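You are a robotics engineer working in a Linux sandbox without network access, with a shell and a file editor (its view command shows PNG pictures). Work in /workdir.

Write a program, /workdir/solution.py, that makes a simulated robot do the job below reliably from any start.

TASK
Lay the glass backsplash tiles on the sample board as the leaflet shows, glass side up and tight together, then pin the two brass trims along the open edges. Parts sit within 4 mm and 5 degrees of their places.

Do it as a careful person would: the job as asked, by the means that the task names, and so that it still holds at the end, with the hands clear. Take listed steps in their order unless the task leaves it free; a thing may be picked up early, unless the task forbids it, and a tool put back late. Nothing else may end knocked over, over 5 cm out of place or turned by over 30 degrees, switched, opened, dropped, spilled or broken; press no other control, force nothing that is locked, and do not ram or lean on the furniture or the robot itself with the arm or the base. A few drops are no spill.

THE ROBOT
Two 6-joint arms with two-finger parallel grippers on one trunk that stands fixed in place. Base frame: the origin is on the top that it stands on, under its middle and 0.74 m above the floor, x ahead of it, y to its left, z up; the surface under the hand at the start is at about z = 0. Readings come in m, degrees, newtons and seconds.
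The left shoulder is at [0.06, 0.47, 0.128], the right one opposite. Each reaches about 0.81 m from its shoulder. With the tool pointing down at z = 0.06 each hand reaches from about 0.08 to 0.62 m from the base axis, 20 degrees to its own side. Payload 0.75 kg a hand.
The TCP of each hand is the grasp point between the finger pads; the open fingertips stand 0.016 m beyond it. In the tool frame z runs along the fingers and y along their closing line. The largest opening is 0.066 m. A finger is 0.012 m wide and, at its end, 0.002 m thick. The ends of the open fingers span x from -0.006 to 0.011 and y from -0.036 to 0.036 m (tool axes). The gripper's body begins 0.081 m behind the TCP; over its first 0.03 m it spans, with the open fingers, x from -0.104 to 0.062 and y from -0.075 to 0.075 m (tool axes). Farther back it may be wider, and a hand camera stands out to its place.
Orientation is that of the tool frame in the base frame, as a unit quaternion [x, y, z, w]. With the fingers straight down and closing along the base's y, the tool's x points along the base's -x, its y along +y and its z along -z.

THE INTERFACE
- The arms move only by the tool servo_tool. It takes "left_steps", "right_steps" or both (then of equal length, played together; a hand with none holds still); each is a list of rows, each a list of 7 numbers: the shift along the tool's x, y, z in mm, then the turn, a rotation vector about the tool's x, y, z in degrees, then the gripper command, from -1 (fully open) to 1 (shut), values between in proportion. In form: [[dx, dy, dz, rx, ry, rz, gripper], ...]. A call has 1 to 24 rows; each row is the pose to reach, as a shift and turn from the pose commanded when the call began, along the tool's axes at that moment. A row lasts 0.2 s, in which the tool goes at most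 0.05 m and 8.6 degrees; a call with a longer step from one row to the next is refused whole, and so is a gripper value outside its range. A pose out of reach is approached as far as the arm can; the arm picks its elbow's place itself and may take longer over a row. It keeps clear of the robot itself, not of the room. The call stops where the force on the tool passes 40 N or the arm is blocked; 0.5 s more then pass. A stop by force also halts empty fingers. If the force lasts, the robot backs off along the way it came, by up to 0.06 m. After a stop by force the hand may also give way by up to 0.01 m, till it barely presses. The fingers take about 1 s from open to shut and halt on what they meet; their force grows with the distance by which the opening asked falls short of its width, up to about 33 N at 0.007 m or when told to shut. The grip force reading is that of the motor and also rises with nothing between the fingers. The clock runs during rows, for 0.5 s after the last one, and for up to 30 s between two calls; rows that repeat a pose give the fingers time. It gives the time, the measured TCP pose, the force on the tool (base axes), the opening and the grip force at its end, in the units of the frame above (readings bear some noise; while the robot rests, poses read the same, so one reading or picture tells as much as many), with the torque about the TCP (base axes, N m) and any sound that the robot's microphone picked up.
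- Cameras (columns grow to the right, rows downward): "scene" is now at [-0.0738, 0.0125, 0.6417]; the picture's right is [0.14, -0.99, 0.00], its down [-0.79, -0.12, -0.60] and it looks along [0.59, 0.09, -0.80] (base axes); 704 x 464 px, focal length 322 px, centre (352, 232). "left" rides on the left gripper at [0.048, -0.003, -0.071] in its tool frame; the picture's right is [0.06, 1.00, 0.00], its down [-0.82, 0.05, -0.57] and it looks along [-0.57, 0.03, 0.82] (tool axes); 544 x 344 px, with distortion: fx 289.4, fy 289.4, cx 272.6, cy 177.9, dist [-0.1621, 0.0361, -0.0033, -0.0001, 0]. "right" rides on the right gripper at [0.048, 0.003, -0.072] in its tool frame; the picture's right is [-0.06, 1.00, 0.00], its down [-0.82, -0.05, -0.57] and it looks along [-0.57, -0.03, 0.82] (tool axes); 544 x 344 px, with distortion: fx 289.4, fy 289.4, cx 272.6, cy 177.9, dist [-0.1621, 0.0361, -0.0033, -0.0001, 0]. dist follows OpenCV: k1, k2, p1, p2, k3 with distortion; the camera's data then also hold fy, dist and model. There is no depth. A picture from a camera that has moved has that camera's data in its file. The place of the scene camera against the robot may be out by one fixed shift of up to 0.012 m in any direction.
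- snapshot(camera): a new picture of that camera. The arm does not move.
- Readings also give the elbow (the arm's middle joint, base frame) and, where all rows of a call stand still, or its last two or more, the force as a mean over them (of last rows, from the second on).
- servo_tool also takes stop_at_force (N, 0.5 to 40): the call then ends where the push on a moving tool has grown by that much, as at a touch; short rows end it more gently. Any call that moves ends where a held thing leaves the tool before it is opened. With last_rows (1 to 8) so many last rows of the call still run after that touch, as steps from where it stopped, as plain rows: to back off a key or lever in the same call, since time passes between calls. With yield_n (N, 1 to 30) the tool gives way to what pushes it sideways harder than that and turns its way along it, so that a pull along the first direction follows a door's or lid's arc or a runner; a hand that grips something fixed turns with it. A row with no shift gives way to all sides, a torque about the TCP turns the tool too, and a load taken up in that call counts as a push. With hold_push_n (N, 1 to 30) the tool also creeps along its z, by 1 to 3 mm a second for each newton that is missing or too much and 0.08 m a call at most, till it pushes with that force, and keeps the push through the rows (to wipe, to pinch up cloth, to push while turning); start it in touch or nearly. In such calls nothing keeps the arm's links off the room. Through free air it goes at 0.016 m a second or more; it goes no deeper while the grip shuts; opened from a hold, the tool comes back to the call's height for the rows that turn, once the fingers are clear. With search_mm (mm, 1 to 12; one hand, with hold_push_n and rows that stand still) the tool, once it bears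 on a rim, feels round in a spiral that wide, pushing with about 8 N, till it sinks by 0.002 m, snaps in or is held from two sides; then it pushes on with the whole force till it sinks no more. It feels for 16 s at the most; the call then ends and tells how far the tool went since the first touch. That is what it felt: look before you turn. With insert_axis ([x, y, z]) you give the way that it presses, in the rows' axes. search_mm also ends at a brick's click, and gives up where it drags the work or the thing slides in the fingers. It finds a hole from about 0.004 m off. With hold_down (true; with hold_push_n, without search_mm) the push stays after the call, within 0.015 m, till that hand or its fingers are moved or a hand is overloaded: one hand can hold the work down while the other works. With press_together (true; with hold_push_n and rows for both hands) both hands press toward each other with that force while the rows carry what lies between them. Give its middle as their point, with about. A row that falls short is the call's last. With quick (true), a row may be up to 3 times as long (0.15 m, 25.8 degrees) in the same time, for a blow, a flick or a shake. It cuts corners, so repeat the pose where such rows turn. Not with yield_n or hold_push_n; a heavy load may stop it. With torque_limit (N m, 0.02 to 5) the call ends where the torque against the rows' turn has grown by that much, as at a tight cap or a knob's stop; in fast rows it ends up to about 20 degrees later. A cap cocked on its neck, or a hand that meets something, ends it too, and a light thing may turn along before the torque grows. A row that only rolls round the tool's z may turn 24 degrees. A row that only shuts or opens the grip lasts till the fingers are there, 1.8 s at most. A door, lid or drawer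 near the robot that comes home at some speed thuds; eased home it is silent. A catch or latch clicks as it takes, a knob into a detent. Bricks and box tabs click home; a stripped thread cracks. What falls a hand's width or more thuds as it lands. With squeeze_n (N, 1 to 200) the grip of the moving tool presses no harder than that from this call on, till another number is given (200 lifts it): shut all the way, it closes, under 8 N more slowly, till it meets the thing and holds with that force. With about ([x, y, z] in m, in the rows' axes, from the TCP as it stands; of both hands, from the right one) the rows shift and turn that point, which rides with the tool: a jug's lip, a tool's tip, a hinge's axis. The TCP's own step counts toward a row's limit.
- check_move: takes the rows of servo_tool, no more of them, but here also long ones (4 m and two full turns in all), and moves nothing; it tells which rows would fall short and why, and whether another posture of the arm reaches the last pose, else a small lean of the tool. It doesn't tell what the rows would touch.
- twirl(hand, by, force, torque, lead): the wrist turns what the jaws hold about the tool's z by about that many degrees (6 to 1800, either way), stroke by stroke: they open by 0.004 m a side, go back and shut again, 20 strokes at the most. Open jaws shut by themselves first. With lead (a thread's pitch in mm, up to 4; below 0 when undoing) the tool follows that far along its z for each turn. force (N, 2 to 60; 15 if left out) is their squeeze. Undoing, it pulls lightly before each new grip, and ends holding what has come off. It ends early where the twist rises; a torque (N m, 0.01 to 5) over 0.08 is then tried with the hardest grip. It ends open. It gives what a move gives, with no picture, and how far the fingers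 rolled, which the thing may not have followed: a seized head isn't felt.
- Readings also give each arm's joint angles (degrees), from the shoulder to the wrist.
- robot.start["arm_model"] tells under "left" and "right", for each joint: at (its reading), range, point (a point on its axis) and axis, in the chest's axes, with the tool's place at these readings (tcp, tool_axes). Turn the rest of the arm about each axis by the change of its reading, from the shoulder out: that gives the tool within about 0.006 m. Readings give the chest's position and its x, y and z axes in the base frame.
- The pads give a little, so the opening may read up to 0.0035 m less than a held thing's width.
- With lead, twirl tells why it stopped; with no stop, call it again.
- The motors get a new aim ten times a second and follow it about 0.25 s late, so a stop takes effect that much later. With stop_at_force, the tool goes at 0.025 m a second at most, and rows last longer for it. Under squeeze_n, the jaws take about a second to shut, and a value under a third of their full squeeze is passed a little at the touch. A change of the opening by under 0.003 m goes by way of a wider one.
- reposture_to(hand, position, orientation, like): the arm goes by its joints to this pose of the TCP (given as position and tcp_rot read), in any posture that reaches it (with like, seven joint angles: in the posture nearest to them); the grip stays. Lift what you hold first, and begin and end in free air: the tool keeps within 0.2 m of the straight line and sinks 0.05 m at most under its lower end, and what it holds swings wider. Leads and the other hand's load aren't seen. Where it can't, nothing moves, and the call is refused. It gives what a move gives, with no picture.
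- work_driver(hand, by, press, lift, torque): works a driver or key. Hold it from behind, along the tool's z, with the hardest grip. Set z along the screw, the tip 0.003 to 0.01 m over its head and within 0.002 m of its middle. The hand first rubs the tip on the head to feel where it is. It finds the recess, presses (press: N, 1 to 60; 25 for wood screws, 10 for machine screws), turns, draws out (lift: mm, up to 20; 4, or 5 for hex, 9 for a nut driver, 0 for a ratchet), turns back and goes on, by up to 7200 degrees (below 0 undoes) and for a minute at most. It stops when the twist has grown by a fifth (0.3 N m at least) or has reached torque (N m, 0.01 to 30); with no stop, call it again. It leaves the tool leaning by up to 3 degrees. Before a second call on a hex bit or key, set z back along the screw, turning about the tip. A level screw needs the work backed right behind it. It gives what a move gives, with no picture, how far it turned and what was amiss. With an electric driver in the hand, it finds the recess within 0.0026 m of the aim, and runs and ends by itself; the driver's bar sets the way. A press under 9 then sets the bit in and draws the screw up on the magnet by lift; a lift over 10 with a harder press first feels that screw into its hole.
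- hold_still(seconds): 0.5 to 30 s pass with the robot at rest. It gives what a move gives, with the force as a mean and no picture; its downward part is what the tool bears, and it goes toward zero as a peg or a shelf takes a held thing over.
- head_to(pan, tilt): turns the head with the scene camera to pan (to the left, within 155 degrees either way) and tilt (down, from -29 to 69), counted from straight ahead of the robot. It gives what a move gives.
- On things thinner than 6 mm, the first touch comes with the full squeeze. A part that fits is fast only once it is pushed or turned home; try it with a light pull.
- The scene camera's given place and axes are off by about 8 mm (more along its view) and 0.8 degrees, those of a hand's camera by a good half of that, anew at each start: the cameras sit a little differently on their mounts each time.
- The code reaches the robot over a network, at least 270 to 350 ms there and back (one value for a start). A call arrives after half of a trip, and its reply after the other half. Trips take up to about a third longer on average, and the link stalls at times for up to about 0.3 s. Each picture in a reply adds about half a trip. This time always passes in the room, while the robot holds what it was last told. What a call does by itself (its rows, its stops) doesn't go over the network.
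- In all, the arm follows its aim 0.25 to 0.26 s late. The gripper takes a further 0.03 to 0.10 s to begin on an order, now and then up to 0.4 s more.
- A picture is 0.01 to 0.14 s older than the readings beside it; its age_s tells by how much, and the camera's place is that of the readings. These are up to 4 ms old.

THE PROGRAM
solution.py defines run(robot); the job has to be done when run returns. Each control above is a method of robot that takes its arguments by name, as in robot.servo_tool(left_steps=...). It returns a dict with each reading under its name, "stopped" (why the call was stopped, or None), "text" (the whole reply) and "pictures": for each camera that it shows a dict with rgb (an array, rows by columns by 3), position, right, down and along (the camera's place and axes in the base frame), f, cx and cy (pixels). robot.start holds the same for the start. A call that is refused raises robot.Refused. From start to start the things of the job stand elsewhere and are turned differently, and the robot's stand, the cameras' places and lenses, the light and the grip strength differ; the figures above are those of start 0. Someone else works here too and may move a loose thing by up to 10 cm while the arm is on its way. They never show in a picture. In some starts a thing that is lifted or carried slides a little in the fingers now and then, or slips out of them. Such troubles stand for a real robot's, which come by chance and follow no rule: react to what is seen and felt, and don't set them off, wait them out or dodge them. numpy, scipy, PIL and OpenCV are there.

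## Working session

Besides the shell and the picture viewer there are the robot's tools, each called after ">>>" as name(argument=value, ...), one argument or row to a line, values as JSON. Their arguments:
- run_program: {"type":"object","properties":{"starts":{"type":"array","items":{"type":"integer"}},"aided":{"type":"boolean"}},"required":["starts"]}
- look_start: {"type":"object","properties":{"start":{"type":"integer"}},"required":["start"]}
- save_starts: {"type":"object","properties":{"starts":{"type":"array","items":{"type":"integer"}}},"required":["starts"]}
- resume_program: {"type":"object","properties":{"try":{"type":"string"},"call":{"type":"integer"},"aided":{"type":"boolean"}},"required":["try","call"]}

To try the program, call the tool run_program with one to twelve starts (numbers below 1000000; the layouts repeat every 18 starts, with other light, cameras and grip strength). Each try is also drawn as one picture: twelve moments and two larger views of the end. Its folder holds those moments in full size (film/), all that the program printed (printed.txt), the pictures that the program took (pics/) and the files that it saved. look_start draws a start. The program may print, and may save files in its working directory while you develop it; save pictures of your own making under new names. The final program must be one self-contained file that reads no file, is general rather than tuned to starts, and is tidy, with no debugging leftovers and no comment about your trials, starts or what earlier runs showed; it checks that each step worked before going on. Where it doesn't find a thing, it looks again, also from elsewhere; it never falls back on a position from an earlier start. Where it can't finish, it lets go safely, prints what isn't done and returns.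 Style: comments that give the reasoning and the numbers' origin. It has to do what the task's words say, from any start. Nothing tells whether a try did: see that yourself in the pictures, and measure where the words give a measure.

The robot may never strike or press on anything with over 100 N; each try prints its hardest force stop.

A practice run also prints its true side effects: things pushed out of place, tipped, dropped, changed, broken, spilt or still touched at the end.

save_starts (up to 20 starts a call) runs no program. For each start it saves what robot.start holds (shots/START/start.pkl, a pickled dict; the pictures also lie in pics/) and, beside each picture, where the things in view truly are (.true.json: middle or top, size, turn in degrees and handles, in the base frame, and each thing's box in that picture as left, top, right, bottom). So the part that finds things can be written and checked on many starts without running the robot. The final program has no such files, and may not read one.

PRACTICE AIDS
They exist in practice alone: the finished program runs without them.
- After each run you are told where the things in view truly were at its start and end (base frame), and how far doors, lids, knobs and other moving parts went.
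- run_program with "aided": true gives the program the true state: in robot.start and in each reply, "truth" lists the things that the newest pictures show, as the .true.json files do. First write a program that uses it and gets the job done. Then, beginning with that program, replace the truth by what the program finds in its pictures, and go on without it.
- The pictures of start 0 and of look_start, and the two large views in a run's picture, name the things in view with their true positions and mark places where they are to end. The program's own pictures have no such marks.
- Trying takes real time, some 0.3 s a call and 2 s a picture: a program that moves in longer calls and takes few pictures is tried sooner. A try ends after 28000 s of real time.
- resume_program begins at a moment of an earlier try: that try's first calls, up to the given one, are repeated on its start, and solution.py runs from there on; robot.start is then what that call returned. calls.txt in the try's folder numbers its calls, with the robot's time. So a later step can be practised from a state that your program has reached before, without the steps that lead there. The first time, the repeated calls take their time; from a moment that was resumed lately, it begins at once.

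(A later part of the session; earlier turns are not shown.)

View /workdir/v/a043.png

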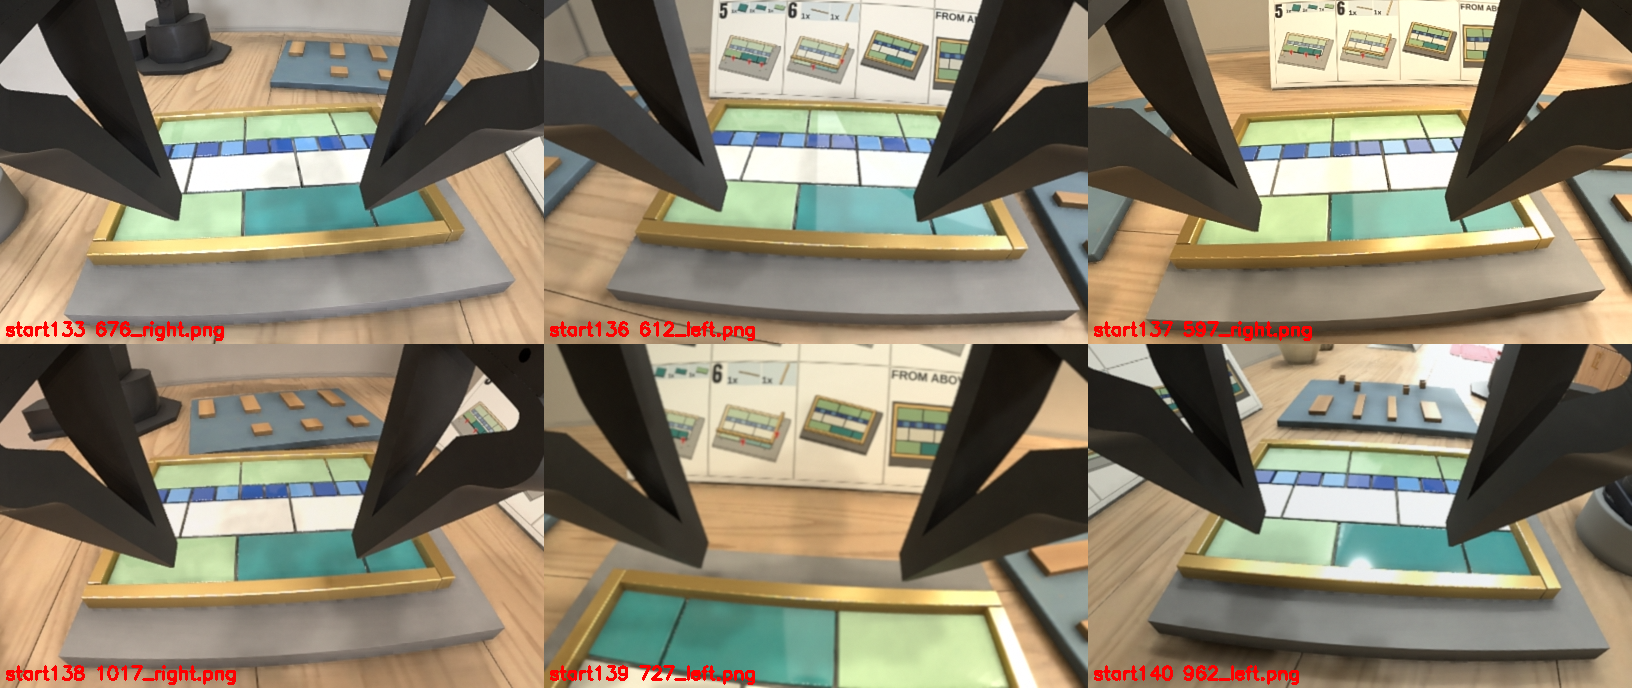

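View /workdir/v/a042.png

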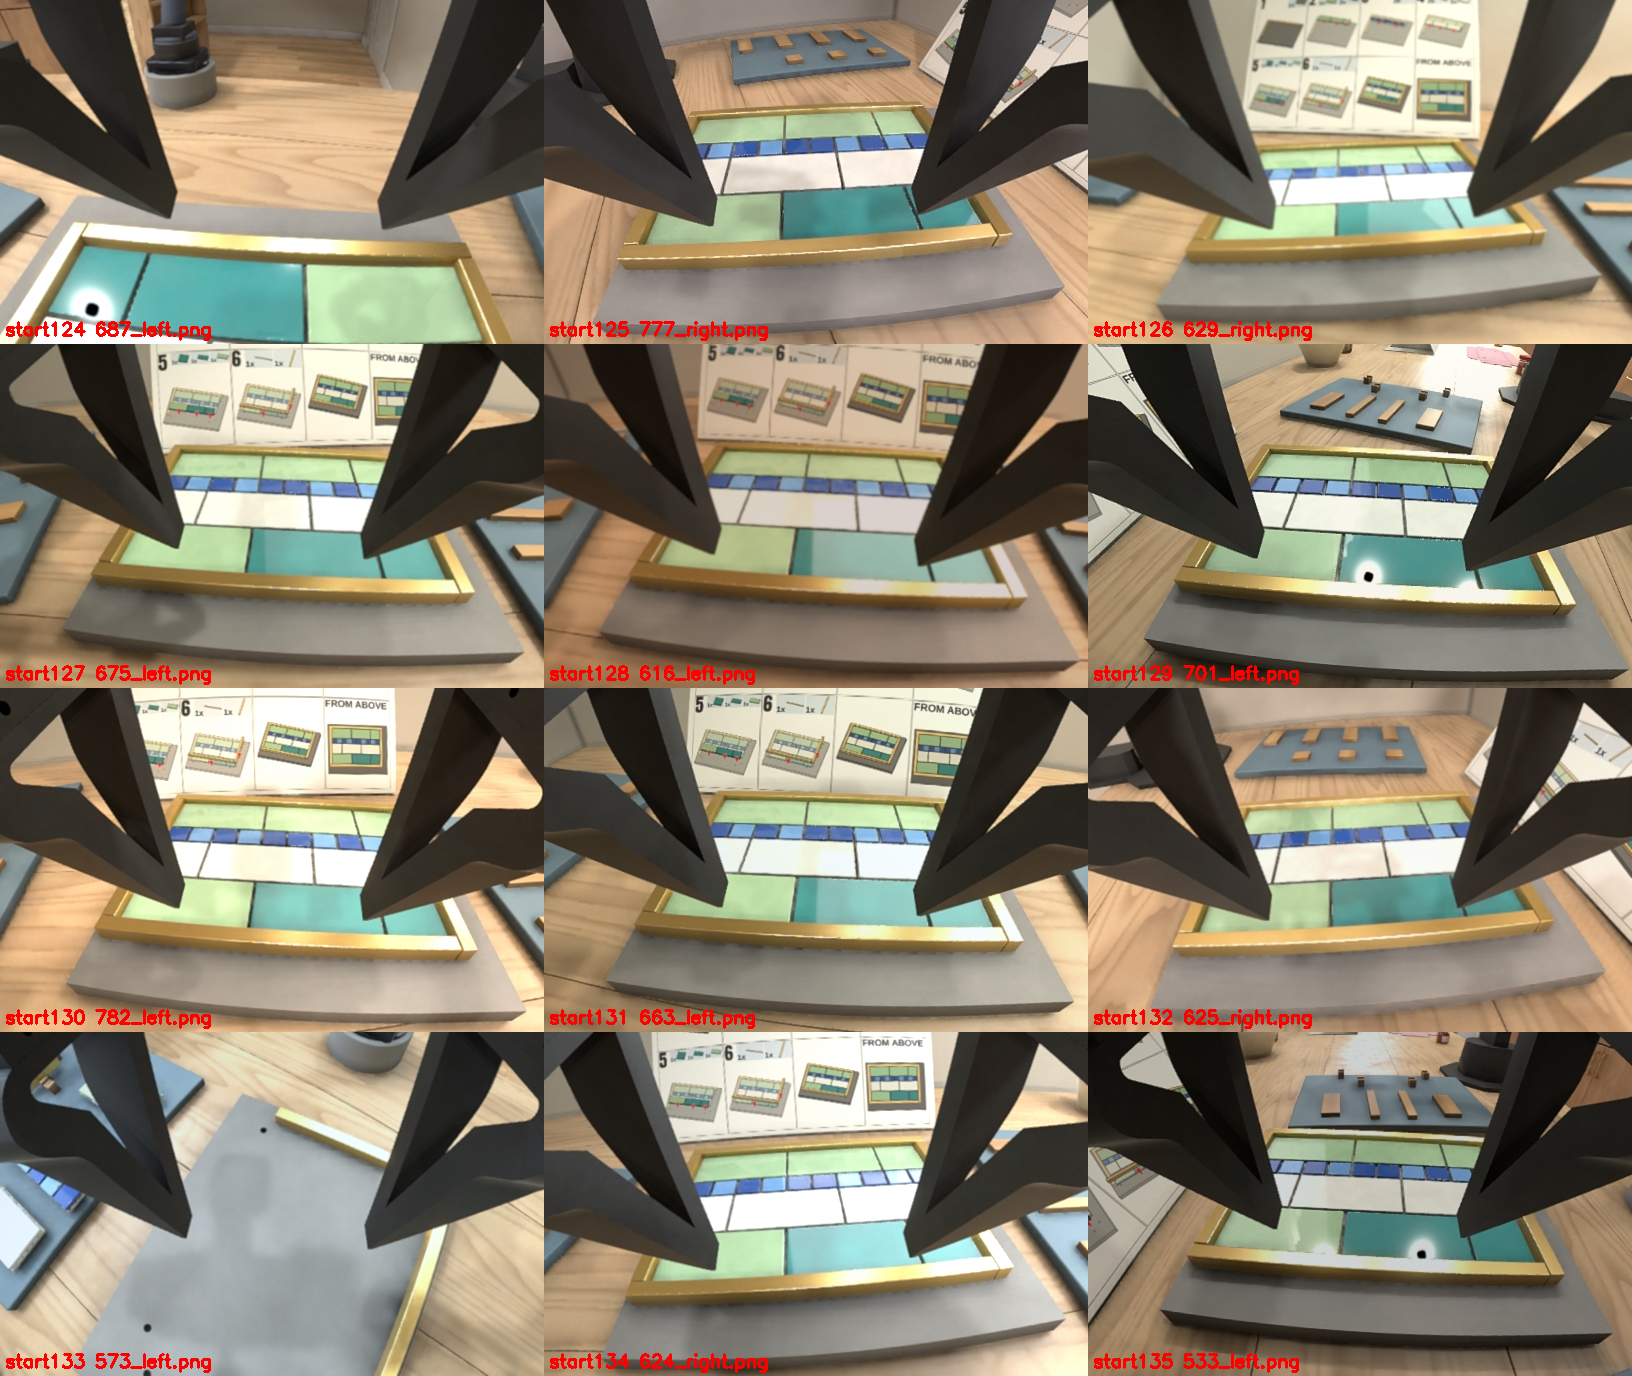

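```bash
cd /workdir; timeout 30 python3 - <<'E'
import glob, cv2, numpy as np, os
rows=[]
for d in ['runs/043_start139','runs/042_start124']:
    fs=sorted([f for f in glob.glob(d+'/pics/*.png')], key=lambda f:int(os.path.basename(f).split('_')[0]))[-8:]
    ims=[]
    for f in fs:
        im=cv2.resize(cv2.imread(f),(480,304)); cv2.putText(im,d[-3:]+' '+os.path.basename(f),(5,295),0,0.6,(0,0,255),2); ims.append(im)
    rows+= [np.hstack(ims[:4]),np.hstack(ims[4:])]
cv2.imwrite('v/b.png',np.vstack(rows))
E
```

```text
(no output)
```

View /workdir/v/b.png

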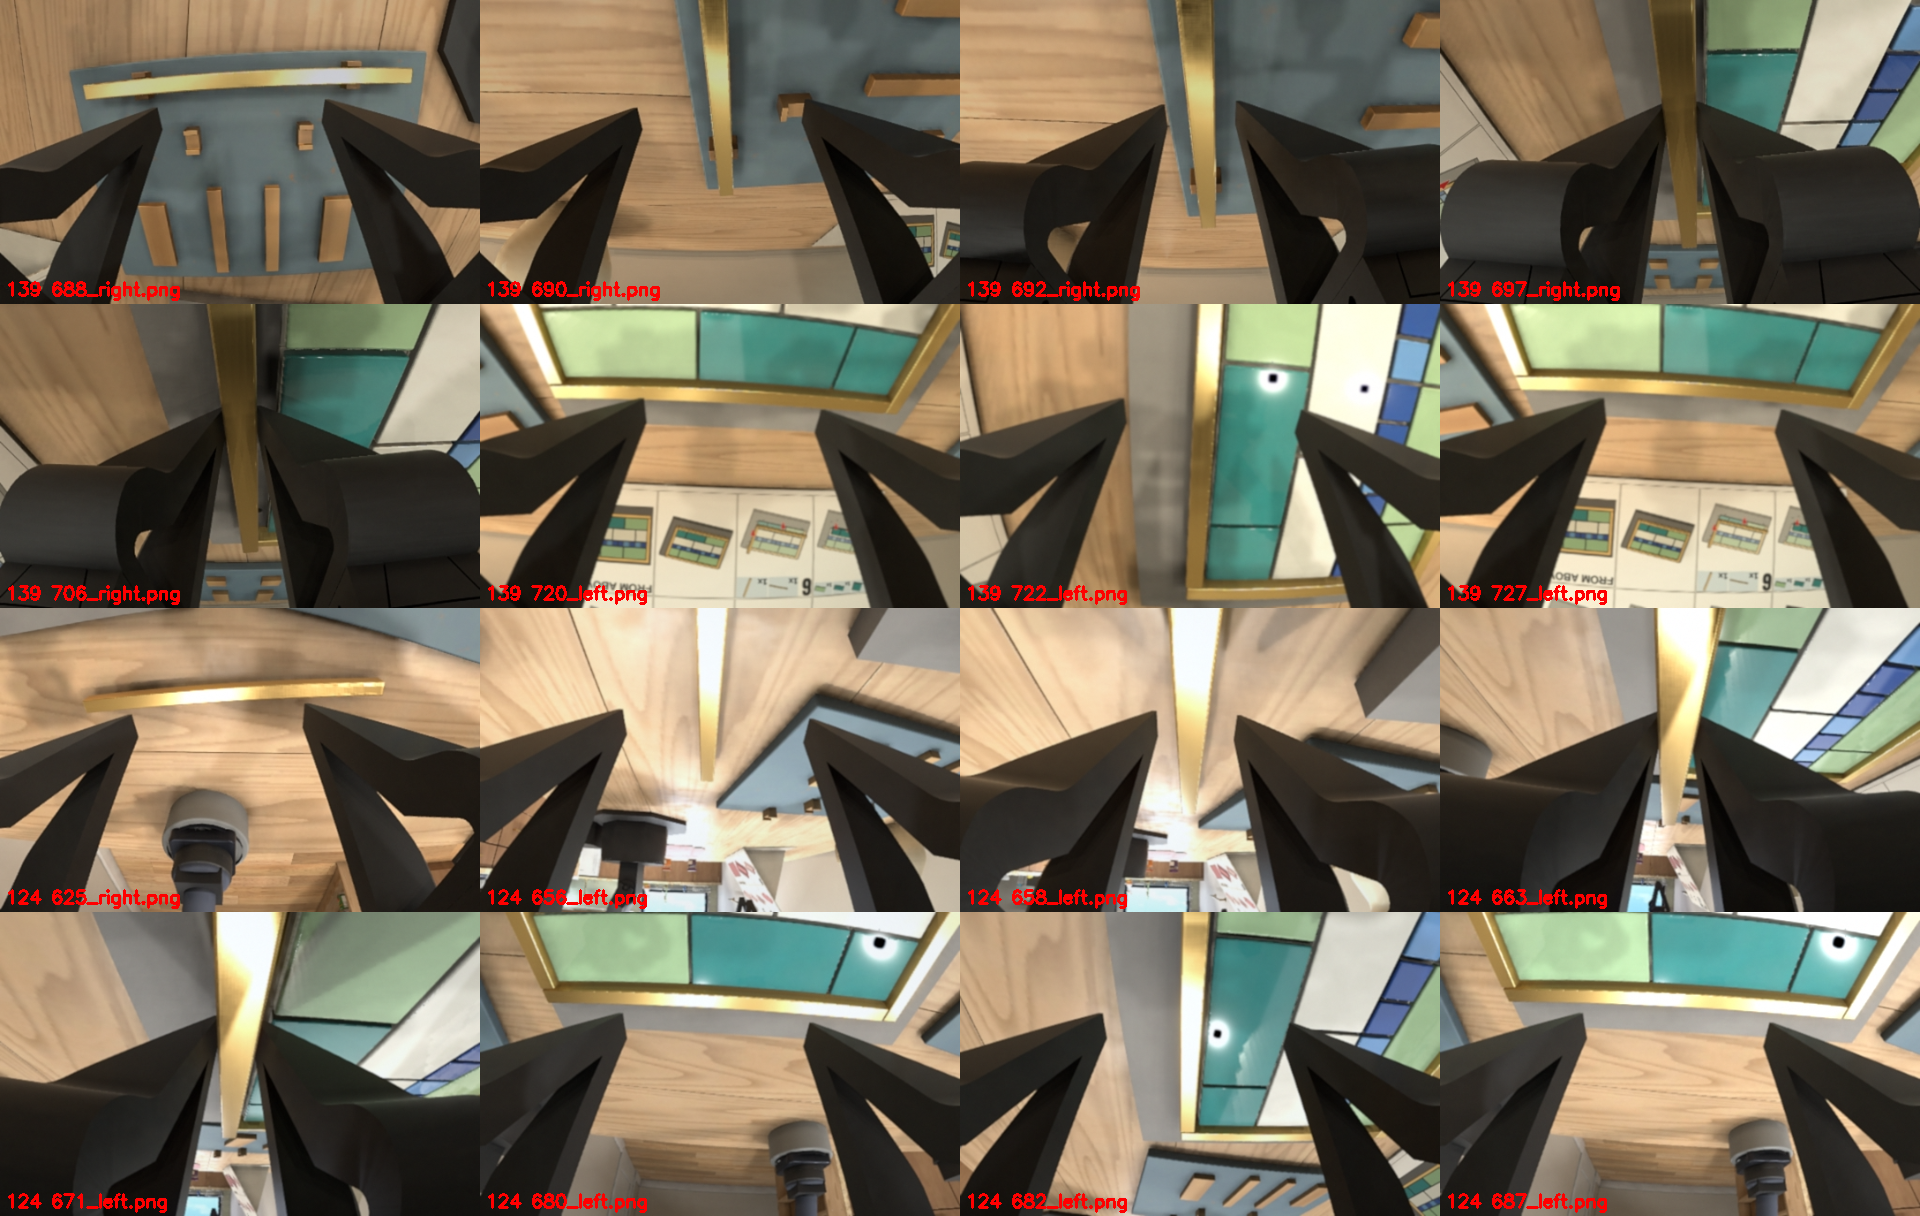

